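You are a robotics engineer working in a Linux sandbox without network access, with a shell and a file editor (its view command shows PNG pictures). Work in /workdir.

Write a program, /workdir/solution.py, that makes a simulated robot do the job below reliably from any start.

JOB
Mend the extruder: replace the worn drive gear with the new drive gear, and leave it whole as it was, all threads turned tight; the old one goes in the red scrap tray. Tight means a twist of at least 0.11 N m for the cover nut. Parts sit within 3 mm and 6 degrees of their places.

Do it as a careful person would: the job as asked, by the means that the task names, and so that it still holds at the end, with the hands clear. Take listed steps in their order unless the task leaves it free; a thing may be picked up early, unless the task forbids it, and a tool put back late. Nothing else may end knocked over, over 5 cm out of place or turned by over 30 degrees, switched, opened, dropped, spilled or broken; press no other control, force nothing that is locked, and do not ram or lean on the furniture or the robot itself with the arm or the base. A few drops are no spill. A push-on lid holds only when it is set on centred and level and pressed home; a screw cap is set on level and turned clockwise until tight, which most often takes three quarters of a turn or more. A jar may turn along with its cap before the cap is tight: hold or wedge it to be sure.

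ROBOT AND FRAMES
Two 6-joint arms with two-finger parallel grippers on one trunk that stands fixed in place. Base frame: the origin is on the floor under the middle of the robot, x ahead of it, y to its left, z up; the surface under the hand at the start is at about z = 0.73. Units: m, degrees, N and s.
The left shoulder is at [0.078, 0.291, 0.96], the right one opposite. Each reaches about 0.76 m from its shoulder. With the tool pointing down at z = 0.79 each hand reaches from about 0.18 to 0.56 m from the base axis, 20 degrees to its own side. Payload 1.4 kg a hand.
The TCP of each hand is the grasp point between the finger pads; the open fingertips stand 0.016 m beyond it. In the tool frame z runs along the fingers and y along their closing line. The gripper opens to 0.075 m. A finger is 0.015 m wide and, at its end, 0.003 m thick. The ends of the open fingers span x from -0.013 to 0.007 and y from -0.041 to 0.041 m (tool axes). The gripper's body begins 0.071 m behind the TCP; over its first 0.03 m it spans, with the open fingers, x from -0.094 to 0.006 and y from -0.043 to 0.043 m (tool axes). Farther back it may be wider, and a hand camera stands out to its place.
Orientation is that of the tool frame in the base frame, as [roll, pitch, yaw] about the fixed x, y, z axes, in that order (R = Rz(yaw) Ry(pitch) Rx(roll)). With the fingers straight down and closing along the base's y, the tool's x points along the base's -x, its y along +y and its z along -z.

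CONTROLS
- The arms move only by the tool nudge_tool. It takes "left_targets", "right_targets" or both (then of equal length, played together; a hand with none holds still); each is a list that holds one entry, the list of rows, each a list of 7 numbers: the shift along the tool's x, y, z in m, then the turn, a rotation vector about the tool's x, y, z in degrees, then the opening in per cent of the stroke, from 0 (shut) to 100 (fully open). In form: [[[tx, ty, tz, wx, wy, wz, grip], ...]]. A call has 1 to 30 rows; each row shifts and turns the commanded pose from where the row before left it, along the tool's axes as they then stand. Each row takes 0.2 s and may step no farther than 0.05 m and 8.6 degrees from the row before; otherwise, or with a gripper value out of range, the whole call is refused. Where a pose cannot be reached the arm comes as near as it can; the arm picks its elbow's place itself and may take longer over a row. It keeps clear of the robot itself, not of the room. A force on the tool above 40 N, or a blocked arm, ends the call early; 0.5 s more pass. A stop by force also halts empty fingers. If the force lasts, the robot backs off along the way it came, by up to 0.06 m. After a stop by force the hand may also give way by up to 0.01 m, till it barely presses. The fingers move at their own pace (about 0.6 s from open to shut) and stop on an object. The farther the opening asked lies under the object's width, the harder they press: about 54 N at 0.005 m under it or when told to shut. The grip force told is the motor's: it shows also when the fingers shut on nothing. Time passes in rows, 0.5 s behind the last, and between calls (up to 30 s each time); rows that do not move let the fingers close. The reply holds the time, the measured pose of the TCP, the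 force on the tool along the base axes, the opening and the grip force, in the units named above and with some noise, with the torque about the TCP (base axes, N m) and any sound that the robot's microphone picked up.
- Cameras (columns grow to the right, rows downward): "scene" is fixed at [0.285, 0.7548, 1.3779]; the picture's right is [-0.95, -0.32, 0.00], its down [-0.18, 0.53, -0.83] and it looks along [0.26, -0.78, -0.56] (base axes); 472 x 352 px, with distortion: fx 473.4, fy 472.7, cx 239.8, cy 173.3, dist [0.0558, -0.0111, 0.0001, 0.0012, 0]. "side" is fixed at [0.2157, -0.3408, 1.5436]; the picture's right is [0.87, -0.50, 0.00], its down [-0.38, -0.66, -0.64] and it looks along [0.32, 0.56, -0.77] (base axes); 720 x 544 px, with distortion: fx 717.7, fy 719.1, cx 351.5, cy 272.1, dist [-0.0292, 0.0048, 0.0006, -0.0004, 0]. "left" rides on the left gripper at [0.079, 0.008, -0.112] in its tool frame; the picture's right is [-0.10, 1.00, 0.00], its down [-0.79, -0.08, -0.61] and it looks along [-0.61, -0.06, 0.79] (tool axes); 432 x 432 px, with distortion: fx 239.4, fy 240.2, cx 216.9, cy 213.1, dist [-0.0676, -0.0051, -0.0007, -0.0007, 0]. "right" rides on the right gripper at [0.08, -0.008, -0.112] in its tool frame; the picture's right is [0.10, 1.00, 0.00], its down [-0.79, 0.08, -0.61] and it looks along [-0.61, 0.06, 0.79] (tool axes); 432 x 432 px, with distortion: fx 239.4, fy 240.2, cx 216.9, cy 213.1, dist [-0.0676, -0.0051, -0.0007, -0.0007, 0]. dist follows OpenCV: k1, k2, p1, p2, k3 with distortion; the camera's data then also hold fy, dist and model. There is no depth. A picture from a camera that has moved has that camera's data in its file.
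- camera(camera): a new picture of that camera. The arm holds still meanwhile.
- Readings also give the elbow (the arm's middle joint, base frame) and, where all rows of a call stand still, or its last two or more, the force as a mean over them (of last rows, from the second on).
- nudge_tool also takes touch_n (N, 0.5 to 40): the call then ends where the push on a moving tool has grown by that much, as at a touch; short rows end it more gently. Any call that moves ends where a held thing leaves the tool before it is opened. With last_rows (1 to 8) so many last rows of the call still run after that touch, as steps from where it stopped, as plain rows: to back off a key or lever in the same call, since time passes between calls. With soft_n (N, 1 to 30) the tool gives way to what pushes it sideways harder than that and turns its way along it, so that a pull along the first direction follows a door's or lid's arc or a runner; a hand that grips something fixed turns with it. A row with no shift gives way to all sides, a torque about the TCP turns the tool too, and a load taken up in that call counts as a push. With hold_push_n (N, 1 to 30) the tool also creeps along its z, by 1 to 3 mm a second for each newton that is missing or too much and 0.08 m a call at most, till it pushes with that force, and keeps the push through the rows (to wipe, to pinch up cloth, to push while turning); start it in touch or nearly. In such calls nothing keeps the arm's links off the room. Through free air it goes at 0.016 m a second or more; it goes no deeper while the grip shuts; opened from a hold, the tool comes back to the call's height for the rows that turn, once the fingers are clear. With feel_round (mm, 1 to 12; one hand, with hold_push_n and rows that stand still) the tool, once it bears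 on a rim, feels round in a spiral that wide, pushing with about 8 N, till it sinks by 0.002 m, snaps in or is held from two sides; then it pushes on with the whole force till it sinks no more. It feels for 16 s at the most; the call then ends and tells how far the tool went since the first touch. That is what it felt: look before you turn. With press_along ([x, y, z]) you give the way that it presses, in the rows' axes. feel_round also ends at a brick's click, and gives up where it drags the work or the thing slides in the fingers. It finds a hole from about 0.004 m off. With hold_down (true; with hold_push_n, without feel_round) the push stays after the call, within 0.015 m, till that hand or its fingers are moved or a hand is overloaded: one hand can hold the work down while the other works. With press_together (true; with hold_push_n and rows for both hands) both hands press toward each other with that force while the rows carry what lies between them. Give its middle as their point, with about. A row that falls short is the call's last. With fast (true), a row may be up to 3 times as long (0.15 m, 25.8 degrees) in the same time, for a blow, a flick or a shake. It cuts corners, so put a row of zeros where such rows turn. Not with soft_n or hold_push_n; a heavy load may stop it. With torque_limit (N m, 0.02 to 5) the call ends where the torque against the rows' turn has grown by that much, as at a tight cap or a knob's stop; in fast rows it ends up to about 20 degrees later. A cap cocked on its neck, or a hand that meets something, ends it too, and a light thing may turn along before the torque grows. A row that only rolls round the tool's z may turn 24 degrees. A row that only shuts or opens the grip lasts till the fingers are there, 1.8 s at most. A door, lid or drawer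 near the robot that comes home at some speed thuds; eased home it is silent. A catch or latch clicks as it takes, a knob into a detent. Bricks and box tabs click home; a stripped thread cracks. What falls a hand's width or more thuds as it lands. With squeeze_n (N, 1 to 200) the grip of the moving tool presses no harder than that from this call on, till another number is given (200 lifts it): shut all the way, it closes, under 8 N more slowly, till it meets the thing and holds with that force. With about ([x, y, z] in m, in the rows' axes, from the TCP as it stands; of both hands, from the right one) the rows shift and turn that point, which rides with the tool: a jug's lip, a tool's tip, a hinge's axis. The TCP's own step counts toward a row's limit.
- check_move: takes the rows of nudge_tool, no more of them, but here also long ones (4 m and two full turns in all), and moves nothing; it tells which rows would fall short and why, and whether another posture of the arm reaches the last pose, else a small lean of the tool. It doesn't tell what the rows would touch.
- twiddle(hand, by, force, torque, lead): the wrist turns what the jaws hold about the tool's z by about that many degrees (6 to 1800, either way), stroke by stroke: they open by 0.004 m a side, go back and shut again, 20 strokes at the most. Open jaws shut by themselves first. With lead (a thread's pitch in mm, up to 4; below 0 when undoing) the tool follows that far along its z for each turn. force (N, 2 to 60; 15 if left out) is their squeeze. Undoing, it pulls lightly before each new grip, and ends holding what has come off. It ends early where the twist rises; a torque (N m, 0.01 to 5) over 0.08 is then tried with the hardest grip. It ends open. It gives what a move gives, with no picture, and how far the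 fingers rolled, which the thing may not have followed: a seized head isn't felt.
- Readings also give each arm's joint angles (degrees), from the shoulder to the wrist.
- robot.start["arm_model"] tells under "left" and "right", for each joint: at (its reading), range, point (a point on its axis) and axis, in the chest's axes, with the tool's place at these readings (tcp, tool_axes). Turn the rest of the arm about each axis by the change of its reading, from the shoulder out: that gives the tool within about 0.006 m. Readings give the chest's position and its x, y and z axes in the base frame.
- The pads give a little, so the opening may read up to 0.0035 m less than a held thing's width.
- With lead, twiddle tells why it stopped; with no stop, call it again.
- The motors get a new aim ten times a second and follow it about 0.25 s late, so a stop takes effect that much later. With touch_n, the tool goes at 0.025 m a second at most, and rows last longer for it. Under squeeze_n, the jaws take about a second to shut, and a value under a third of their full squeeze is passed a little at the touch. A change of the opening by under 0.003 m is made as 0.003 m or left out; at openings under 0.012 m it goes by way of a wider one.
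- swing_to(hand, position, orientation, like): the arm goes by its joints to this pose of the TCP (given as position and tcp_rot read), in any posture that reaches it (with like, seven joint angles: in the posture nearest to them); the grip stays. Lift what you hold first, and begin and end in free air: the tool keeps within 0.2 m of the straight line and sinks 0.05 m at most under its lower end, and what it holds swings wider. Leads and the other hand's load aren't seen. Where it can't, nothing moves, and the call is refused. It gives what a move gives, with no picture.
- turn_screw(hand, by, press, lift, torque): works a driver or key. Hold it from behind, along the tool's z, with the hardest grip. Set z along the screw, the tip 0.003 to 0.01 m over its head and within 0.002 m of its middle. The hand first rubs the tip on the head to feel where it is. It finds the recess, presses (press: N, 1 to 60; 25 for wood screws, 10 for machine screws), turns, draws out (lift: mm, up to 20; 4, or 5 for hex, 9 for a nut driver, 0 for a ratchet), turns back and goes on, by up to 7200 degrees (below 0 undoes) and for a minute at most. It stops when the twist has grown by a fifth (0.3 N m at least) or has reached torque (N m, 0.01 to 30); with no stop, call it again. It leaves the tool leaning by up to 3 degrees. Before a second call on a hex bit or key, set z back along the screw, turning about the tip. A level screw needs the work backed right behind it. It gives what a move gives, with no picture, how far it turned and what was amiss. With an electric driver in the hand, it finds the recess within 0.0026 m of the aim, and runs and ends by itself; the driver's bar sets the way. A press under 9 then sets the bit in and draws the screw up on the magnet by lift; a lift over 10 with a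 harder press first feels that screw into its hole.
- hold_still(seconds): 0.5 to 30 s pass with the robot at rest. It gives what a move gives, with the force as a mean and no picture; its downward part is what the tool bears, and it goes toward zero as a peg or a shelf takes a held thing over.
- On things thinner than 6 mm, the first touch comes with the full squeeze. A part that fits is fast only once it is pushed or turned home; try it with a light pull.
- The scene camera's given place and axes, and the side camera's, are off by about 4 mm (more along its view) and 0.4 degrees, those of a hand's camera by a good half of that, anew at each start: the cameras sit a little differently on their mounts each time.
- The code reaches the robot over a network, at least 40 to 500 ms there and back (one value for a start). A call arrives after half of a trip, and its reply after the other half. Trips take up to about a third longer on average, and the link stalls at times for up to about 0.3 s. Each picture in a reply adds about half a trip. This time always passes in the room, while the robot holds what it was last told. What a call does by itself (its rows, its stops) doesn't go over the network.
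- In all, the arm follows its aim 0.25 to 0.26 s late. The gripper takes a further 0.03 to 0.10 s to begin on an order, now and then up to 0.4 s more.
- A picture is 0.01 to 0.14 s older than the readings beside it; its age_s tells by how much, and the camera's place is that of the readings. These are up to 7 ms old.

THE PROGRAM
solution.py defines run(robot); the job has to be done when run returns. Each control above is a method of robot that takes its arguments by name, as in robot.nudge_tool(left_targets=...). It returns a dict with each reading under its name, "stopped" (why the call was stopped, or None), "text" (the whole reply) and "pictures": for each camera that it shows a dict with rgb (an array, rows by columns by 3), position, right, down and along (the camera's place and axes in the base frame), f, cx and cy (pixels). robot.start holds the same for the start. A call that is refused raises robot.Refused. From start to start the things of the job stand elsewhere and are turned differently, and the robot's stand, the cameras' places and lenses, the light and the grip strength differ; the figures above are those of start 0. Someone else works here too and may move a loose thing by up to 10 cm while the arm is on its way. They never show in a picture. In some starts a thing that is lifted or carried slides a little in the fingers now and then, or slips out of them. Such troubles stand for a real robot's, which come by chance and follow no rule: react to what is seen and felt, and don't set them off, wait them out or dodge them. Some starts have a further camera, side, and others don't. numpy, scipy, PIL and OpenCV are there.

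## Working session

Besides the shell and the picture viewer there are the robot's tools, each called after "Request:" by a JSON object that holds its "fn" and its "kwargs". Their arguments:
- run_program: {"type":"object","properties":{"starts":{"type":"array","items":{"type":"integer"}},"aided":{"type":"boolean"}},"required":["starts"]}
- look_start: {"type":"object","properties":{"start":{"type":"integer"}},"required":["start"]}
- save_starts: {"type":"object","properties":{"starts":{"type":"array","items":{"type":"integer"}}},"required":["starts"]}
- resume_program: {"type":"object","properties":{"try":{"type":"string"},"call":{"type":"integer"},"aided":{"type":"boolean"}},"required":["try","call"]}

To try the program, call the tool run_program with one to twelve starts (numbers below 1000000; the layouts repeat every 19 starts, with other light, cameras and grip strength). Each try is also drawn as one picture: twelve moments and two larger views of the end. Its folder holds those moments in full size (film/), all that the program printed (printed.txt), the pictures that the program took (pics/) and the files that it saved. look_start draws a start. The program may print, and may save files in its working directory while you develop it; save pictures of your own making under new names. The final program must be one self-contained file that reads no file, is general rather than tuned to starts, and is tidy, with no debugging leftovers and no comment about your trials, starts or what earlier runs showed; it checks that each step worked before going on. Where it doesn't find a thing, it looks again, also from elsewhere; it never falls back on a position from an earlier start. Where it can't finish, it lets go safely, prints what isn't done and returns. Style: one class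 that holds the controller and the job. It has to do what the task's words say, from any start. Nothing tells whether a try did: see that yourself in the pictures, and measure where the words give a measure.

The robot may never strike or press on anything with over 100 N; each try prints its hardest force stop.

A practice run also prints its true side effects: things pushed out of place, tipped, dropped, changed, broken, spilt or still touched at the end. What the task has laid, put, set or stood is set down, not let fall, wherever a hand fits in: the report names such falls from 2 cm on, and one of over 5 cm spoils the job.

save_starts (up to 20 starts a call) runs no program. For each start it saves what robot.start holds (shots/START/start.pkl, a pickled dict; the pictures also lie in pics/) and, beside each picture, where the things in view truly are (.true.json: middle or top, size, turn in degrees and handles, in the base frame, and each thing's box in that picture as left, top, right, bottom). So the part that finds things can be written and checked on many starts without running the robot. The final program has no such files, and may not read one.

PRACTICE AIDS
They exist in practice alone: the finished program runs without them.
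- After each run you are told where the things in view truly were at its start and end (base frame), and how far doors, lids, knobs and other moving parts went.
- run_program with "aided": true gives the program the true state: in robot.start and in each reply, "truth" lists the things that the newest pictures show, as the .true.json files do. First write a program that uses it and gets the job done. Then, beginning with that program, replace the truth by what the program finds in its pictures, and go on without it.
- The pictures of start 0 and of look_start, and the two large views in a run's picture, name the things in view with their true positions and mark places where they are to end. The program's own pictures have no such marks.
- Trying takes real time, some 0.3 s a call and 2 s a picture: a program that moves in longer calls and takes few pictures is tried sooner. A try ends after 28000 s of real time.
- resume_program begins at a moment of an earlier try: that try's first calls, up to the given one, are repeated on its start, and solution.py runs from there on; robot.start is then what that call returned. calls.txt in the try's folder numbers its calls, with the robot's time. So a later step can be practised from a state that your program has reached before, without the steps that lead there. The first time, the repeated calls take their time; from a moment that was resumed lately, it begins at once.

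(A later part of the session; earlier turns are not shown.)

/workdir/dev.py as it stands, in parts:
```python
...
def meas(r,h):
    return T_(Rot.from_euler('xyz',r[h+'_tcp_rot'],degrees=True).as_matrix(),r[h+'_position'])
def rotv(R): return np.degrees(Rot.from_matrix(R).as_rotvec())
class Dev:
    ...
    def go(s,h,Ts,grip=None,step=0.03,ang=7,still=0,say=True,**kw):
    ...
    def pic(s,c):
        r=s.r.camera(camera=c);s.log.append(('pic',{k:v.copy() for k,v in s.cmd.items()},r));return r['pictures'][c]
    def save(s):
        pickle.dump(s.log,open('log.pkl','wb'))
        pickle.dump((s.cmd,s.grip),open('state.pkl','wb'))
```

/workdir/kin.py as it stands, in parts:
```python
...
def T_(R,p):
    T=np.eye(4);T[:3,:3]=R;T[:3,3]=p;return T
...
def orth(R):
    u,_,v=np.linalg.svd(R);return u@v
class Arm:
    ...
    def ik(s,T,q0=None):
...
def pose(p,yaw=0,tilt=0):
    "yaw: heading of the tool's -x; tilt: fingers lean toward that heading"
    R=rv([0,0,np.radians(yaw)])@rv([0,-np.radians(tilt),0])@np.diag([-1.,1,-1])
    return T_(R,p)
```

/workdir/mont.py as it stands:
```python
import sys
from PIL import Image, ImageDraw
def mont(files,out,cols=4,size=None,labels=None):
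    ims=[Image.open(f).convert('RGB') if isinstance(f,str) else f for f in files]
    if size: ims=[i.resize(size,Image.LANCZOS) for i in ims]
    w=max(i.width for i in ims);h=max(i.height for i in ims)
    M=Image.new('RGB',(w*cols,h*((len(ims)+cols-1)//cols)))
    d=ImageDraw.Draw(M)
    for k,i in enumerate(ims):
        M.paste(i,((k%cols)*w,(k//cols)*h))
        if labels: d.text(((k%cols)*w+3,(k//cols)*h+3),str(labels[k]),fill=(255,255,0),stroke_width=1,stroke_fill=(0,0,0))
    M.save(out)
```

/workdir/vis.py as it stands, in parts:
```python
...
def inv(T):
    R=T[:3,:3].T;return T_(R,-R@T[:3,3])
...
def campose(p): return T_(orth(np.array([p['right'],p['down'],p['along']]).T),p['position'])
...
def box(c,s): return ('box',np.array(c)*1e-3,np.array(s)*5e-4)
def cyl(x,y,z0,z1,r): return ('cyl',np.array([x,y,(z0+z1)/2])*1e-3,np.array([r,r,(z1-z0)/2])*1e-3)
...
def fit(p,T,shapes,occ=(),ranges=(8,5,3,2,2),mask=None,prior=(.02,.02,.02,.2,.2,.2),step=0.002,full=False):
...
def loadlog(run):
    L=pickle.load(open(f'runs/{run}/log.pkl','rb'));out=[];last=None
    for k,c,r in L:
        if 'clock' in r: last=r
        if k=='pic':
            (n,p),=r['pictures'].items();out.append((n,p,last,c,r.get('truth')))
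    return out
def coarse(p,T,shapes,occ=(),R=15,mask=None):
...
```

```bash
cd /workdir; cat > t2.py <<'E'
from vis import *
from dev import meas,rotv
from mont import mont
import sys
np.set_printoptions(precision=2,suppress=True,linewidth=220,floatmode='fixed')
L=loadlog('003_start0')
cover=[box((0,0,4),(44,90,8))]
plate=[box((0,0,-21),(46,90,8))]
tops=[cyl(0,35,10,22,11.3),cyl(0,-35,10,22,11.3),cyl(0,0,12,25,14.7)]
E=T_(np.eye(3),[.525,.13,.8]);ims=[]
A=Arm(pickle.load(open('shots/0/start.pkl','rb')),'left')
M=[inv(meas(r,n))@campose(p) for n,p,r,c,tr in L]
mount=T_(orth(np.mean([m[:3,:3] for m in M],0)),np.mean([m[:3,3] for m in M],0))
print(np.array2string(mount,precision=5))
for n,p,r,c,tr in L[5:]:
    C=campose(p);T=inv(C)@E
    T=coarse(p,T,cover+tops)
    T,o=fit(p,T,cover+tops,ranges=(4,3,2,2,2),full=True)
    tool=E@inv(T)@inv(mount); rd=C@inv(mount); rd0=meas(r,n)
    qc,_=A.ik(c['left']);qr,_=A.ik(rd);qt,_=A.ik(tool)
    print('cmd',c['left'][:3,3]*1e3-[525,130,855],'rd',rd0[:3,3]*1e3-[525,130,855],'later',(rd-rd0)[:3,3]*1e3,'true-rd',(tool-rd)[:3,3]*1e3,rotv(tool[:3,:3]@rd[:3,:3].T),'dq',np.degrees(qr-qc))
mont([Image for Image in [__import__('PIL.Image').Image.fromarray(x[1]['rgb'][::-1,::-1]).crop((20,80,400,290)) for x in L[:6]]],'/tmp/a.png',2,(950,525))
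E
python3 t2.py
```

```text
[[-0.09847 -0.78760 -0.60827  0.07928]
 [ 0.99514 -0.07740 -0.06088  0.00770]
 [ 0.00087 -0.61131  0.79139 -0.11171]
 [ 0.00000  0.00000  0.00000  1.00000]]
cmd [0.00 0.00 0.00] rd [-1.60  0.10  1.40] later [ 0.04 -0.27  0.27] true-rd [ 1.40 -1.22  3.30] [ 0.18 -2.04 -0.60] dq [ 0.17 -0.18 -0.16  0.59  0.38  0.45]
cmd [0.00 0.00 0.00] rd [-1.50  0.10  1.70] later [-0.05 -0.27 -0.01] true-rd [ 1.33 -1.22  3.27] [ 0.18 -2.18 -0.62] dq [ 0.17 -0.18 -0.16  0.58  0.38  0.45]
cmd [0.00 1.00 0.00] rd [-1.20  0.80  1.50] later [ 0.05 -0.12 -0.37] true-rd [ 1.48 -1.35  3.32] [ 0.18 -2.10 -0.65] dq [ 0.18 -0.03 -0.29  0.59  0.41  0.46]
cmd [0.00 2.00 0.00] rd [-1.20  0.80  1.10] later [ 0.15 -0.02  0.03] true-rd [ 1.53 -1.47  3.26] [ 0.20 -2.01 -0.59] dq [ 0.28  0.05 -0.44  0.62  0.45  0.56]
cmd [0.00 3.00 0.00] rd [0.20 2.30 1.20] later [-0.90 -0.17 -1.43] true-rd [ 1.49 -1.17  3.17] [ 0.25 -1.99 -0.55] dq [ 0.14  0.10 -0.16  0.23  0.10  0.24]
cmd [0.00 5.00 0.00] rd [-0.80  4.70 -1.30] later [ 0.19 -0.23  0.08] true-rd [ 1.56 -1.42  3.23] [ 0.30 -1.92 -0.60] dq [ 0.11  0.23 -0.17  0.19  0.15  0.25]
cmd [0.00 7.00 0.00] rd [-0.70  6.50 -1.90] later [ 0.05  0.09 -0.32] true-rd [ 1.64 -1.31  3.32] [ 0.33 -1.89 -0.52] dq [ 0.10  0.42 -0.30  0.30  0.15  0.19]
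cmd [0.00 6.00 0.00] rd [-0.70  6.40 -2.10] later [-0.02 -0.15  0.16] true-rd [ 1.68 -0.88  3.02] [ 0.23 -2.00 -0.59] dq [ 0.03  0.31 -0.16  0.25  0.12  0.11]
cmd [0.00 5.00 0.00] rd [-1.10  5.40 -2.00] later [0.36 0.69 0.41] true-rd [ 1.81 -0.74  2.78] [ 0.33 -1.87 -0.47] dq [-0.07  0.20 -0.06  0.25  0.06 -0.02]
cmd [0.00 4.00 0.00] rd [-1.00  5.40 -1.60] later [-0.16 -0.61 -0.19] true-rd [2.21 0.51 2.99] [ 0.35 -1.93 -0.35] dq [-0.03  0.15  0.07  0.18  0.05 -0.04]
cmd [0.00 3.00 0.00] rd [-1.00  4.30 -1.30] later [-0.12  0.01  0.17] true-rd [2.51 0.64 2.72] [ 0.27 -1.95 -0.32] dq [-0.10  0.02  0.15  0.17 -0.03 -0.19]
cmd [0.00 1.00 0.00] rd [-1.00  3.20 -1.40] later [-0.10  0.27  0.14] true-rd [2.25 0.71 3.14] [ 0.42 -1.92 -0.28] dq [-0.23 -0.03  0.27  0.15 -0.09 -0.36]
cmd [ 0.00 -1.00  0.00] rd [-0.60  0.90  0.00] later [ 0.03  0.55 -0.02] true-rd [2.23 0.77 3.03] [ 0.08 -2.12 -0.54] dq [-0.27 -0.18  0.28  0.09 -0.18 -0.43]
cmd [ 0.00 -4.00  0.00] rd [-0.10 -2.50  1.40] later [-0.09  0.05 -0.12] true-rd [2.27 0.65 3.35] [ 0.18 -2.02 -0.44] dq [-0.23 -0.35  0.34 -0.07 -0.29 -0.39]
cmd [ 0.00 -2.00  0.00] rd [ 0.10 -1.60  1.30] later [ 0.02 -0.04 -0.03] true-rd [ 1.96 -0.14  3.36] [ 0.16 -2.01 -0.50] dq [-0.10 -0.20  0.08  0.01 -0.22 -0.19]
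cmd [0.00 0.00 0.00] rd [ 0.70 -0.10  1.20] later [-0.03 -0.03  0.08] true-rd [ 1.55 -1.48  3.27] [ 0.30 -1.97 -0.57] dq [-0.06 -0.06 -0.15  0.06 -0.14 -0.01]
cmd [1.00 0.00 0.00] rd [0.80 0.10 1.00] later [-0.16 -0.33  0.25] true-rd [ 1.55 -1.36  3.30] [ 0.34 -1.98 -0.52] dq [-0.00 -0.27  0.21 -0.09 -0.12  0.04]
cmd [2.00 0.00 0.00] rd [ 1.20 -0.50  1.90] later [ 0.01 -0.07 -0.02] true-rd [ 1.92 -1.12  3.27] [ 0.21 -1.77 -0.65] dq [ 0.05 -0.44  0.38 -0.16 -0.11  0.09]
cmd [3.00 0.00 0.00] rd [ 2.30 -0.90  1.70] later [ 0.02  0.03 -0.09] true-rd [ 1.81 -1.22  3.47] [ 0.30 -1.79 -0.59] dq [ 0.08 -0.46  0.49 -0.34 -0.08  0.12]
cmd [5.00 0.00 0.00] rd [ 4.50 -1.00  2.10] later [ 0.20 -0.12  0.44] true-rd [ 1.65 -1.30  3.22] [ 0.09 -1.95 -0.65] dq [ 0.10 -0.43  0.24 -0.14 -0.05  0.17]
cmd [7.00 0.00 0.00] rd [ 7.10 -1.20  2.10] later [ 0.38 -0.15  0.34] true-rd [ 1.65 -1.36  2.86] [-0.02 -1.75 -0.70] dq [ 0.10 -0.24 -0.08 -0.04 -0.03  0.22]
cmd [6.00 0.00 0.00] rd [ 6.60 -1.10  1.90] later [ 0.27 -0.02 -0.03] true-rd [ 1.62 -1.43  2.97] [ 0.15 -1.84 -0.53] dq [ 0.06 -0.04 -0.31  0.10 -0.05  0.18]
cmd [5.00 0.00 0.00] rd [ 5.20 -0.50  0.20] later [-0.02 -0.14  0.22] true-rd [ 1.73 -1.28  2.71] [ 0.15 -1.85 -0.65] dq [ 0.03  0.09 -0.25  0.17 -0.07  0.15]
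cmd [4.00 0.00 0.00] rd [ 3.30 -0.30 -1.70] later [0.09 0.16 0.04] true-rd [ 1.84 -1.26  2.78] [ 0.27 -1.80 -0.57] dq [ 0.00  0.30 -0.21  0.25 -0.09  0.11]
cmd [3.00 0.00 0.00] rd [ 2.70 -0.40 -2.10] later [ 0.04  0.26 -0.14] true-rd [ 1.91 -0.96  2.73] [ 0.16 -1.86 -0.58] dq [-0.02  0.52 -0.47  0.40 -0.10  0.07]
cmd [1.00 0.00 0.00] rd [ 0.10  0.60 -4.30] later [-0.23 -0.08 -0.04] true-rd [ 1.82 -0.66  2.75] [ 0.21 -2.03 -0.60] dq [-0.06  0.66 -0.28  0.36 -0.13 -0.01]
cmd [-1.00  0.00  0.00] rd [-2.50  0.70 -3.40] later [ 0.16  0.15 -0.35] true-rd [ 1.98 -0.29  2.89] [ 0.30 -1.82 -0.57] dq [-0.09  0.52 -0.16  0.34 -0.16 -0.07]
cmd [-4.00  0.00  0.00] rd [-4.20  0.80 -3.20] later [-0.38  0.15 -0.28] true-rd [2.17 0.25 2.38] [ 0.25 -1.92 -0.36] dq [-0.14  0.63 -0.40  0.46 -0.20 -0.17]
cmd [-2.00  0.00  0.00] rd [-3.20  1.70 -2.70] later [-0.03 -0.99  0.37] true-rd [ 2.23 -0.06  2.97] [ 0.33 -1.93 -0.45] dq [-0.08  0.19  0.14  0.08 -0.15 -0.09]
cmd [0.00 0.00 0.00] rd [ 0.70 -0.10  1.60] later [-0.09 -0.10 -0.18] true-rd [ 1.95 -0.15  3.14] [ 0.08 -1.97 -0.51] dq [-0.05 -0.15 -0.01 -0.07 -0.14 -0.03]
cmd [0.00 0.00 1.00] rd [ 0.40 -1.40  2.70] later [ 0.70  2.30 -0.55] true-rd [ 1.63 -1.35  3.41] [ 0.06 -2.02 -0.69] dq [-0.18 -0.03 -0.18  0.07 -0.14 -0.05]
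cmd [0.00 0.00 2.00] rd [0.70 0.80 2.30] later [-0.23 -0.68  0.13] true-rd [ 2.07 -0.41  3.16] [ 0.13 -1.78 -0.56] dq [-0.08 -0.04  0.00 -0.08 -0.16 -0.07]
cmd [0.00 0.00 3.00] rd [0.20 0.00 2.90] later [0.05 0.19 0.32] true-rd [ 2.19 -0.50  2.98] [ 0.17 -1.75 -0.56] dq [-0.08 -0.03  0.02 -0.06 -0.15 -0.04]
cmd [0.00 0.00 5.00] rd [0.00 0.30 3.90] later [ 0.02 -0.03 -0.25] true-rd [ 2.06 -0.47  2.99] [ 0.19 -1.73 -0.54] dq [-0.07  0.13  0.08 -0.13 -0.13 -0.03]
cmd [0.00 0.00 7.00] rd [-0.40  0.40  4.10] later [ 0.12  0.00 -0.21] true-rd [ 1.82 -0.47  3.07] [ 0.24 -1.89 -0.54] dq [-0.08  0.24  0.28 -0.35 -0.13 -0.03]
cmd [0.00 0.00 6.00] rd [-0.30  0.40  4.10] later [ 0.03  0.00 -0.10] true-rd [ 1.88 -0.55  2.99] [ 0.30 -1.88 -0.46] dq [-0.08  0.17  0.14 -0.15 -0.13 -0.03]
cmd [0.00 0.00 5.00] rd [-0.50  0.00  4.00] later [ 0.16 -0.06 -0.09] true-rd [ 1.96 -0.06  3.06] [ 0.22 -1.93 -0.47] dq [-0.02  0.14 -0.01  0.03 -0.13 -0.02]
cmd [0.00 0.00 4.00] rd [-0.30  0.10  4.00] later [ 0.01 -0.05 -0.26] true-rd [ 1.96 -0.16  3.10] [ 0.19 -1.85 -0.49] dq [-0.04  0.07 -0.09  0.15 -0.13 -0.02]
cmd [0.00 0.00 3.00] rd [-0.50  0.60  2.90] later [ 0.00 -0.31  0.19] true-rd [ 2.10 -0.34  3.16] [ 0.24 -1.74 -0.50] dq [-0.06  0.02 -0.08  0.23 -0.13 -0.02]
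cmd [0.00 0.00 1.00] rd [-0.10  0.20  2.90] later [-0.05 -0.17  0.12] true-rd [ 2.10 -0.28  3.15] [ 0.35 -1.74 -0.48] dq [-0.04 -0.07 -0.37  0.54 -0.13 -0.02]
cmd [ 0.00  0.00 -1.00] rd [-0.10  0.10  1.40] later [-0.09  0.21  0.31] true-rd [ 2.17 -0.51  3.25] [ 0.30 -1.73 -0.47] dq [-0.07 -0.19 -0.32  0.56 -0.15 -0.05]
cmd [ 0.00  0.00 -4.00] rd [ 0.60  0.60 -0.30] later [-0.32 -0.33  0.10] true-rd [ 1.96 -0.58  3.28] [ 0.19 -1.96 -0.52] dq [-0.09 -0.35 -0.25  0.43 -0.14 -0.04]
cmd [ 0.00  0.00 -2.00] rd [ 0.20 -0.20 -0.20] later [0.06 0.35 0.09] true-rd [ 1.98 -0.41  3.24] [ 0.18 -1.92 -0.50] dq [-0.07 -0.22 -0.02  0.08 -0.15 -0.04]
cmd [0.00 0.00 0.00] rd [ 0.10 -0.10  0.20] later [-0.01  0.37 -0.02] true-rd [ 2.07 -0.55  3.25] [ 0.25 -1.87 -0.47] dq [-0.08 -0.10  0.16 -0.16 -0.15 -0.04]
```

View /tmp/a.png

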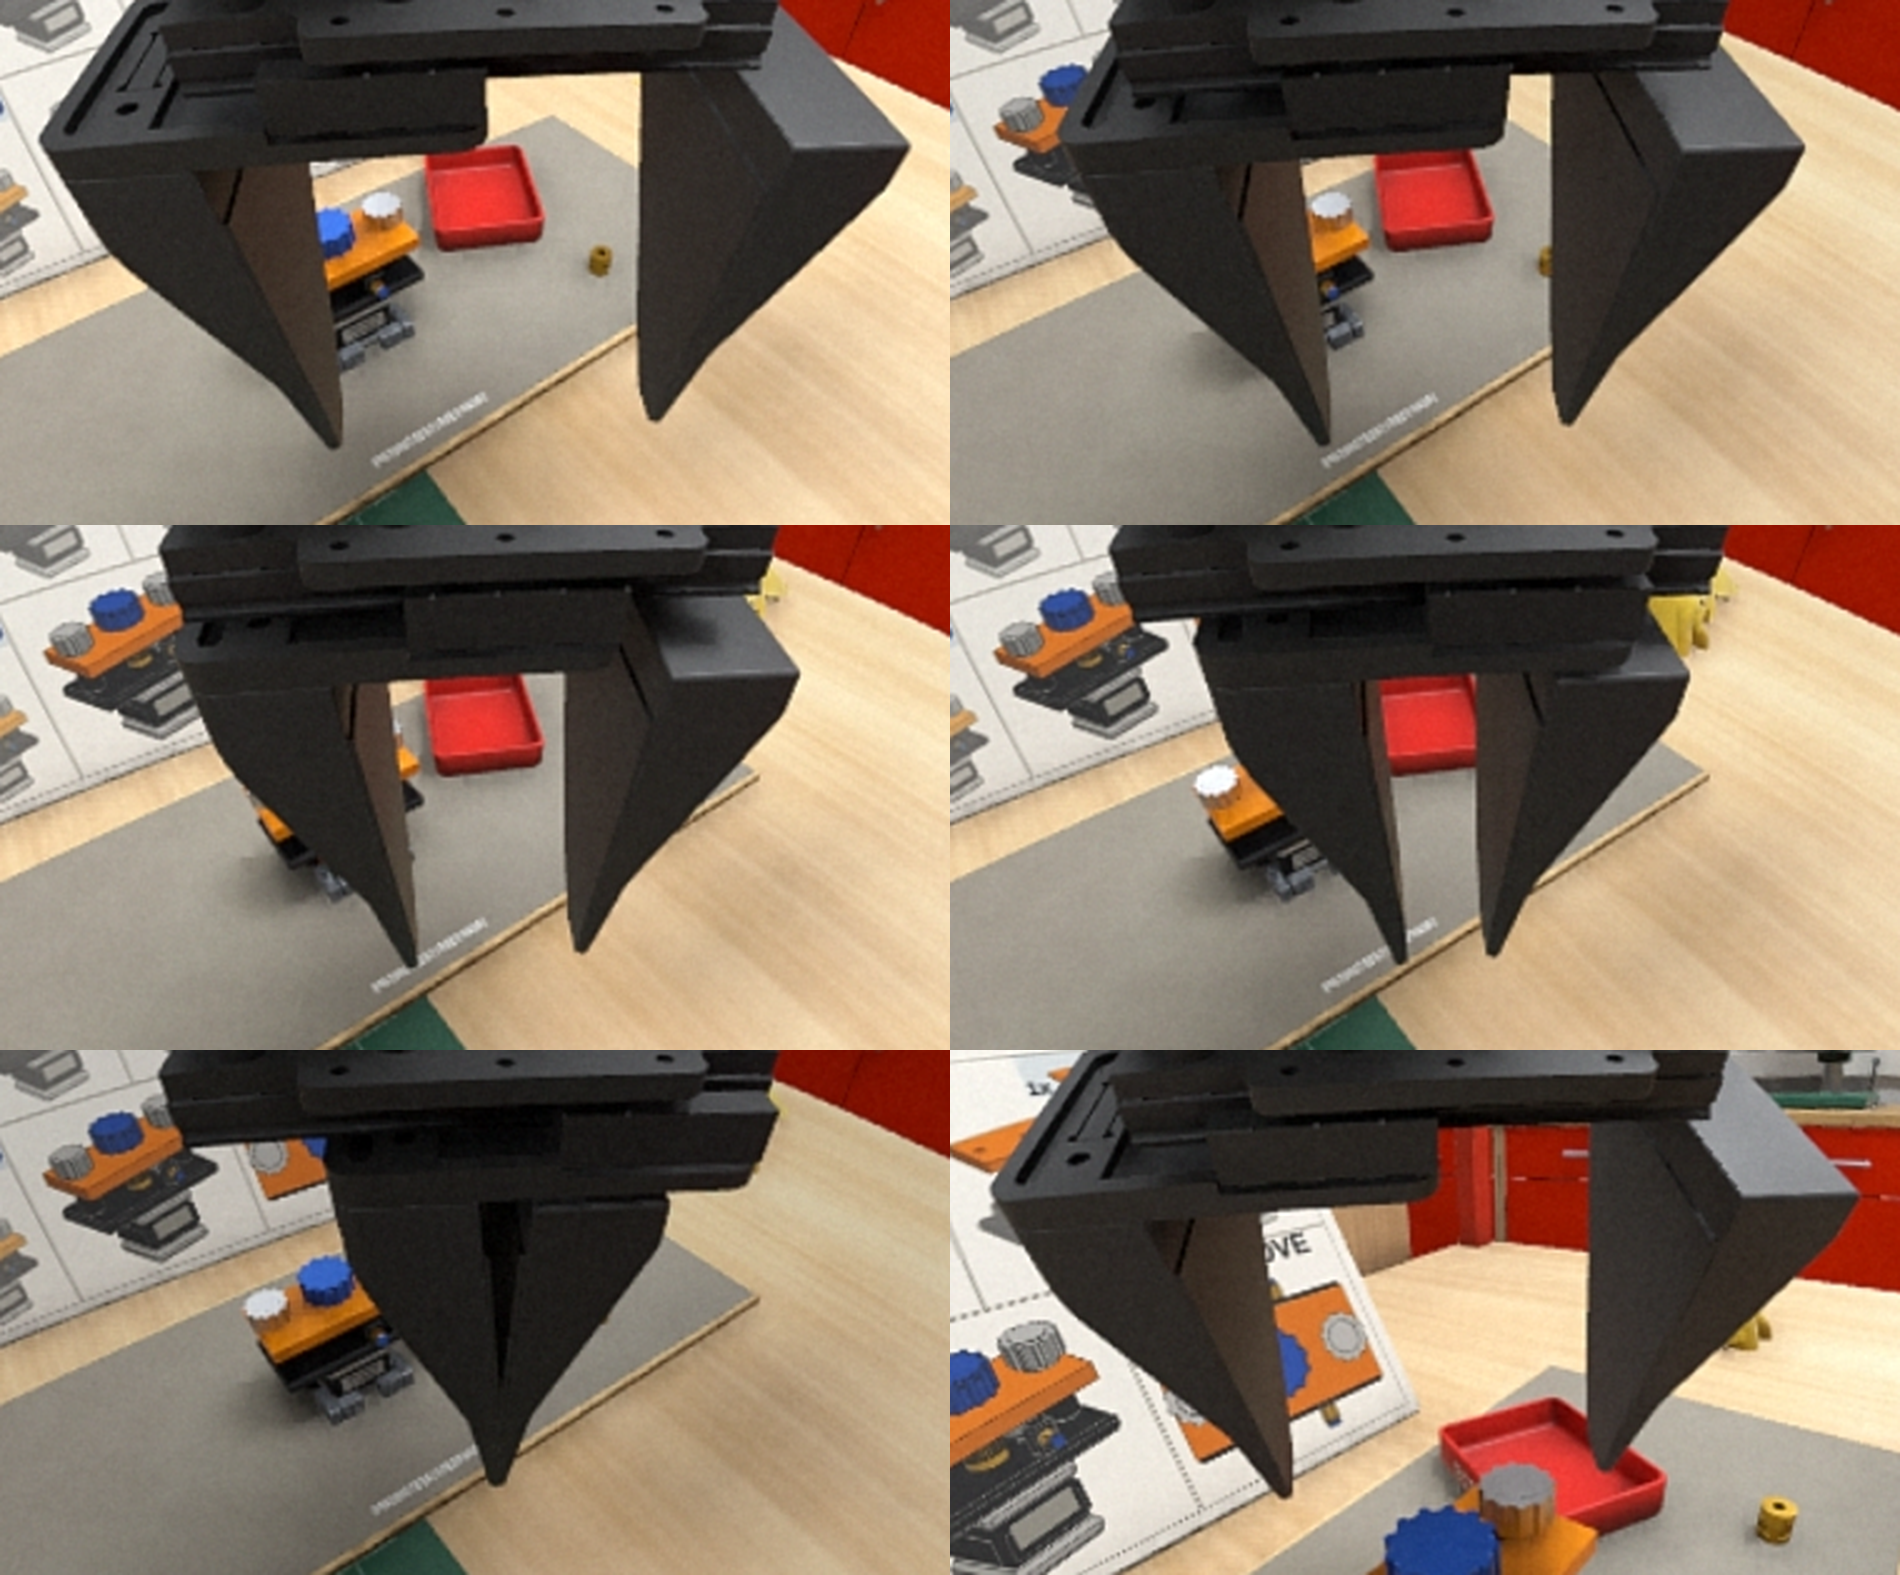

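```bash
cd /workdir; cat > solution.py <<'E'
import sys,os,time; sys.path.insert(0,'/workdir')
from dev import *
def run(robot):
    d=Dev(robot)
    A=Arm(robot.start,'left')
    def q(r): return A.ik(meas(r,'left'))[0]
    def show(tag):
        print(tag,'t%.1f'%d.last['clock'],np.round(np.degrees(q(d.last)-A.ik(d.cmd['left'])[0]),2),np.round((meas(d.last,'left')-d.cmd['left'])[:3,3]*1e3,1),d.last['left_ft_force'])
    d.go('left',pose([0.36,0.05,0.80],0,0),grip=30,say=False)
    d.go('right',pose([0.36,-0.06,0.90],90,0),say=False); d.pic('right')
    d.go('right',pose([0.36,-0.05,0.88],90,30),say=False); d.pic('right')
    d.go('right',pose([0.36,-0.04,0.84],90,45),say=False); d.pic('right')
    d.go('right',pose([0.36,-0.015,0.83],90,45),say=False); d.pic('right')
    d.go('right',pose([0.30,-0.15,0.95],0,0),say=False)
    p0=np.array([0.525,0.13,0.855])
    d.go('left',[pose([0.4,0.1,0.9],0,20),pose(p0,-45,25)],grip=100,say=False); show('arrive')
    for i in range(6):
        d.last=robot.hold_still(seconds=0.5); show('hold')
    for i in range(6):
        d.go('left',d.cmd['left'],say=False); show('zero')
    for k in range(3):
      for v in ([0,0,.01],[0.01,0,0],[0,0.01,0]):
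        for st in (0.01,0.001):
            d.go('left',[pose(p0+v,-45,25)],say=False)
            d.go('left',[pose(p0,-45,25)],step=st,say=False); show(f'from {v} {st}')
            d.last=robot.hold_still(seconds=1.0); show('     hold             ')
    d.save()
E
```

```text
(no output)
```

Request:
{"fn": "run_program", "kwargs": {"starts": [0]}}

```text
start 0: the program ran to its end; ended at 120 s after 77 calls; force stops 0; side effects: none; picture: runs/004_start0/film.png
truly, at the start (base frame, m): new drive gear middle [0.47, -0.035, 0.747], turned -105.0 degrees; extruder cover middle [0.525, 0.13, 0.804], turned -90.0 degrees; cover nut middle [0.525, 0.165, 0.815], turned -90.0 degrees; cover nut middle [0.525, 0.095, 0.815], turned -90.0 degrees; feed wheel middle [0.525, 0.13, 0.819], turned -90.0 degrees; red scrap tray top [0.577, -0.01, 0.743], turned 153.0 degrees; extruder body middle [0.525, 0.13, 0.78], turned -90.0 degrees; printer repair board middle [0.535, 0.13, 0.741], turned -90.0 degrees; scrap tray middle [0.577, -0.01, 0.75], turned 153.0 degrees
truly, at the end (base frame, m): new drive gear middle [0.47, -0.035, 0.747], turned -105.0 degrees; extruder cover middle [0.525, 0.13, 0.804], turned -90.0 degrees; cover nut middle [0.525, 0.165, 0.815], turned -90.0 degrees; cover nut middle [0.525, 0.095, 0.815], turned -90.0 degrees; feed wheel middle [0.525, 0.13, 0.819], turned -90.0 degrees; red scrap tray top [0.577, -0.01, 0.743], turned 153.0 degrees; extruder body middle [0.525, 0.13, 0.78], turned -90.0 degrees; printer repair board middle [0.535, 0.13, 0.741], turned -90.0 degrees; scrap tray middle [0.577, -0.01, 0.75], turned 153.0 degrees; extruder leaflet middle [0.806, 0.156, 0.863], turned -94.0 degrees
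t61.6 [-0.19 -0.17  0.19  0.07 -0.19 -0.46] [-0.3  1.6  0.4] [-0.9, 0.0, 0.8]
from [0, 0, 0.01] 0.01 t63.7 [-0.22 -0.22 -0.23  0.23 -0.24 -0.43] [1.3 1.2 2.9] [3.4, -0.9, 0.6]
     hold              t65.6 [-0.12 -0.14 -0.23  0.31 -0.11 -0.37] [0.6 0.8 2.1] [-0.4, -0.5, 0.6]
from [0, 0, 0.01] 0.001 t69.4 [-0.09 -0.13 -0.25  0.45 -0.15 -0.36] [0.  0.6 2. ] [0.3, 0.0, -0.2]
     hold              t71.3 [-0.09 -0.13 -0.25  0.45 -0.15 -0.36] [0.  0.6 2. ] [0.1, 0.5, -0.4]
from [0.01, 0, 0] 0.01 t73.4 [-0.06  0.5  -0.03  0.28 -0.18 -0.29] [-1.7  0.8 -4.2] [2.3, -1.5, 0.7]
     hold              t75.3 [-0.11  0.48  0.03  0.26 -0.19 -0.33] [-1.7  1.2 -4.3] [1.9, -0.1, -0.1]
from [0.01, 0, 0] 0.001 t79.3 [-0.07  0.75 -0.61  0.39 -0.17 -0.26] [ 0.4  0.2 -3.4] [0.9, -0.4, 0.5]
     hold              t81.1 [-0.07  0.73 -0.57  0.37 -0.17 -0.25] [ 0.3  0.2 -3.4] [1.2, 1.0, -0.4]
from [0, 0.01, 0] 0.01 t83.2 [-0.2  -0.1   0.22  0.29 -0.17 -0.35] [-1.5  2.  -0.6] [-0.4, -0.3, -0.7]
     hold              t85.0 [-0.18 -0.1   0.2   0.31 -0.17 -0.34] [-1.5  1.9 -0.5] [-0.4, 0.3, 0.8]
from [0, 0.01, 0] 0.001 t88.9 [-0.08 -0.09  0.23  0.06 -0.19 -0.38] [-1.   0.7 -0.5] [-2.3, 0.4, -0.3]
     hold              t90.7 [-0.09 -0.08  0.18  0.11 -0.2  -0.39] [-0.9  0.8 -0.3] [-0.3, 0.1, 0.0]
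from [0, 0, 0.01] 0.01 t92.8 [-0.13 -0.16 -0.09  0.14 -0.25 -0.37] [0.5 0.5 1.7] [0.9, 0.7, 0.3]
     hold              t94.6 [-0.12 -0.18 -0.05  0.12 -0.25 -0.36] [0.4 0.5 1.7] [0.3, 0.5, -0.1]
from [0, 0, 0.01] 0.001 t98.5 [-0.1  -0.23 -0.11  0.32 -0.2  -0.36] [0.  0.6 2.2] [0.3, 0.1, 0.0]
     hold              t100.3 [-0.1  -0.25 -0.07  0.3  -0.2  -0.36] [-0.1  0.6  2.2] [0.9, 0.2, 0.0]
from [0.01, 0, 0] 0.01 t102.5 [-0.14  0.63 -0.24  0.38 -0.2  -0.36] [-1.   1.2 -4.3] [1.4, 0.0, 0.2]
     hold              t104.3 [-0.12  0.71 -0.34  0.49 -0.16 -0.36] [-1.1  1.2 -4.5] [1.4, -0.3, -0.3]
from [0.01, 0, 0] 0.001 t108.2 [-0.11  0.7  -0.73  0.57 -0.19 -0.29] [ 0.5  0.5 -2.5] [1.9, -0.4, 0.3]
     hold              t110.0 [-0.11  0.7  -0.73  0.57 -0.19 -0.29] [ 0.5  0.5 -2.5] [1.5, 0.3, -0.5]
from [0, 0.01, 0] 0.01 t112.0 [-0.19  0.15  0.03  0.19 -0.08 -0.33] [-0.5  1.9 -1.6] [-1.9, 1.4, -0.6]
     hold              t113.9 [-0.14  0.06 -0.04  0.18 -0.18 -0.34] [-0.2  1.  -0.4] [-1.1, 0.8, 0.3]
from [0, 0.01, 0] 0.001 t117.8 [-0.16  0.1   0.04  0.28 -0.2  -0.41] [-1.   1.5 -1.3] [-2.2, 1.3, 0.4]
     hold              t119.7 [-0.16  0.02  0.15  0.15 -0.18 -0.48] [-0.8  1.5 -1. ] [-0.2, 0.8, -0.5]
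```

```bash
cd /workdir; head -40 runs/004_start0/printed.txt; python3 -c "
from mont import mont
import glob
from PIL import Image
f=sorted(glob.glob('runs/004_start0/pics/*right.png'))[1:]
mont([Image.open(x).rotate(180).crop((106,152,326,432)) for x in f],'/tmp/a.png',4,(440,560))"
```

```text
arrive t18.0 [ 0.18 -0.5   0.29 -0.21  0.18  0.15] [-0.2 -1.1  2.8] [2.4, -0.3, -0.3]
hold t19.4 [ 0.07 -0.42  0.22 -0.17  0.31  0.13] [0.3 0.1 2.4] [-0.7, -0.2, -0.3]
hold t20.7 [ 0.07 -0.42  0.22 -0.17  0.31  0.13] [0.3 0.1 2.4] [-0.9, 0.2, 0.3]
hold t22.1 [ 0.07 -0.42  0.22 -0.17  0.31  0.13] [0.3 0.1 2.4] [-0.7, 0.1, 0.2]
hold t23.4 [ 0.06 -0.43  0.24 -0.17  0.31  0.12] [0.3 0.2 2.4] [-2.0, 0.3, 0.9]
hold t24.7 [ 0.06 -0.4   0.2  -0.16  0.3   0.12] [0.4 0.2 2.4] [-0.6, 0.3, -0.6]
hold t26.0 [ 0.06 -0.4   0.2  -0.16  0.3   0.12] [0.4 0.2 2.4] [-0.9, 0.2, -0.2]
zero t27.1 [ 0.06 -0.4   0.2  -0.16  0.3   0.12] [0.4 0.2 2.4] [-1.0, -0.4, -1.2]
zero t28.1 [ 0.06 -0.4   0.2  -0.16  0.3   0.12] [0.4 0.2 2.4] [-0.3, 0.6, 0.0]
zero t29.2 [ 0.06 -0.4   0.2  -0.16  0.3   0.12] [0.4 0.2 2.4] [-1.9, 0.3, 0.2]
zero t30.2 [ 0.05 -0.38  0.16 -0.14  0.3   0.12] [0.5 0.2 2.4] [-1.1, 0.6, 0.9]
zero t31.2 [ 0.05 -0.38  0.16 -0.14  0.3   0.12] [0.5 0.2 2.4] [-0.2, 0.8, 1.2]
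zero t32.2 [ 0.05 -0.38  0.16 -0.14  0.3   0.12] [0.5 0.2 2.4] [-1.5, 0.1, 0.4]
from [0, 0, 0.01] 0.01 t34.4 [ 0.02 -0.36  0.    0.    0.29  0.08] [0.8 0.4 2.9] [0.8, 0.5, 1.6]
     hold              t36.4 [ 0.04 -0.41  0.04  0.01  0.3   0.1 ] [0.6 0.3 3.1] [0.7, 0.1, 0.8]
from [0, 0, 0.01] 0.001 t40.3 [-0.03 -0.33 -0.2   0.3   0.26  0.1 ] [0.7 0.8 3.4] [-0.6, -0.3, 0.6]
     hold              t42.1 [ 0.07 -0.38 -0.15  0.3   0.26  0.11] [0.2 0.  3.6] [-0.2, -0.2, -0.1]
from [0.01, 0, 0] 0.01 t44.3 [-0.19  0.46  0.03  0.21  0.17 -0.21] [-1.   2.7 -4.2] [3.9, -0.6, -0.4]
     hold              t46.1 [-0.05  0.41  0.16  0.13  0.18 -0.18] [-1.6  1.7 -4.4] [1.3, 0.1, 0.4]
from [0.01, 0, 0] 0.001 t50.0 [-0.01  0.42 -0.17  0.22  0.16 -0.19] [-0.5  0.9 -2.9] [3.2, -1.0, -0.1]
     hold              t51.9 [-0.    0.5  -0.23  0.3   0.21 -0.2 ] [-0.6  1.  -3.3] [1.0, -0.4, -0.6]
from [0, 0.01, 0] 0.01 t54.0 [-0.1  -0.03  0.29  0.2  -0.   -0.27] [-1.7  1.7 -1.4] [0.4, 0.4, 0.5]
     hold              t55.9 [-0.08 -0.05  0.17  0.25 -0.07 -0.32] [-1.4  1.2 -0.7] [-0.7, 1.0, -0.4]
from [0, 0.01, 0] 0.001 t59.8 [-0.18 -0.19  0.22  0.05 -0.18 -0.45] [-0.4  1.5  0.4] [-0.7, 0.1, -0.2]
     hold              t61.6 [-0.19 -0.17  0.19  0.07 -0.19 -0.46] [-0.3  1.6  0.4] [-0.9, 0.0, 0.8]
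from [0, 0, 0.01] 0.01 t63.7 [-0.22 -0.22 -0.23  0.23 -0.24 -0.43] [1.3 1.2 2.9] [3.4, -0.9, 0.6]
     hold              t65.6 [-0.12 -0.14 -0.23  0.31 -0.11 -0.37] [0.6 0.8 2.1] [-0.4, -0.5, 0.6]
from [0, 0, 0.01] 0.001 t69.4 [-0.09 -0.13 -0.25  0.45 -0.15 -0.36] [0.  0.6 2. ] [0.3, 0.0, -0.2]
     hold              t71.3 [-0.09 -0.13 -0.25  0.45 -0.15 -0.36] [0.  0.6 2. ] [0.1, 0.5, -0.4]
from [0.01, 0, 0] 0.01 t73.4 [-0.06  0.5  -0.03  0.28 -0.18 -0.29] [-1.7  0.8 -4.2] [2.3, -1.5, 0.7]
     hold              t75.3 [-0.11  0.48  0.03  0.26 -0.19 -0.33] [-1.7  1.2 -4.3] [1.9, -0.1, -0.1]
from [0.01, 0, 0] 0.001 t79.3 [-0.07  0.75 -0.61  0.39 -0.17 -0.26] [ 0.4  0.2 -3.4] [0.9, -0.4, 0.5]
     hold              t81.1 [-0.07  0.73 -0.57  0.37 -0.17 -0.25] [ 0.3  0.2 -3.4] [1.2, 1.0, -0.4]
from [0, 0.01, 0] 0.01 t83.2 [-0.2  -0.1   0.22  0.29 -0.17 -0.35] [-1.5  2.  -0.6] [-0.4, -0.3, -0.7]
     hold              t85.0 [-0.18 -0.1   0.2   0.31 -0.17 -0.34] [-1.5  1.9 -0.5] [-0.4, 0.3, 0.8]
from [0, 0.01, 0] 0.001 t88.9 [-0.08 -0.09  0.23  0.06 -0.19 -0.38] [-1.   0.7 -0.5] [-2.3, 0.4, -0.3]
     hold              t90.7 [-0.09 -0.08  0.18  0.11 -0.2  -0.39] [-0.9  0.8 -0.3] [-0.3, 0.1, 0.0]
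from [0, 0, 0.01] 0.01 t92.8 [-0.13 -0.16 -0.09  0.14 -0.25 -0.37] [0.5 0.5 1.7] [0.9, 0.7, 0.3]
     hold              t94.6 [-0.12 -0.18 -0.05  0.12 -0.25 -0.36] [0.4 0.5 1.7] [0.3, 0.5, -0.1]
from [0, 0, 0.01] 0.001 t98.5 [-0.1  -0.23 -0.11  0.32 -0.2  -0.36] [0.  0.6 2.2] [0.3, 0.1, 0.0]
```

View /tmp/a.png

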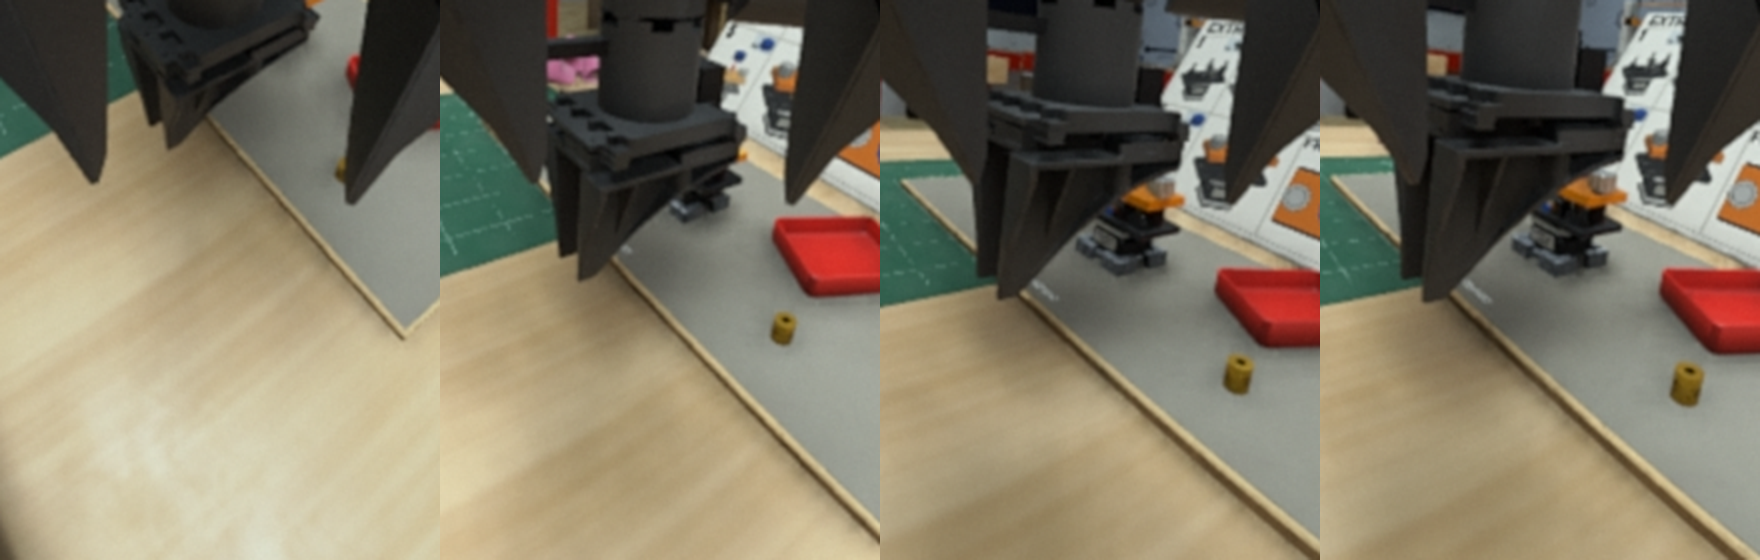

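```bash
cd /workdir; cat > t3.py <<'E'
from vis import *
from mont import mont
from PIL import Image, ImageDraw
L=loadlog('003_start0')
ims=[]
def crop(p,b,z,gam=0.55):
    a=(255*(p['rgb']/255.)**gam).astype(np.uint8)
    im=Image.fromarray(a).crop(b).resize(((b[2]-b[0])*z,(b[3]-b[1])*z),Image.BICUBIC);d=ImageDraw.Draw(im)
    for x in range(b[0],b[2]):
        if x%10==0: d.line([((x-b[0]+.5)*z,0),((x-b[0]+.5)*z,8)],fill='red');d.text(((x-b[0]+.5)*z+2,8),str(x),fill='red')
    for y in range(b[1],b[3]):
        if y%10==0: d.line([(0,(y-b[1]+.5)*z),(8,(y-b[1]+.5)*z)],fill='red');d.text((10,(y-b[1]+.5)*z),str(y),fill='red')
    return im
for k in (0,3): print(L[k][2]['left_width']); ims.append(crop(L[k][1],(40,165,410,335),5))
mont(ims,'/tmp/a.png',1)
E
python3 t3.py
```

```text
0.075
0.019
```

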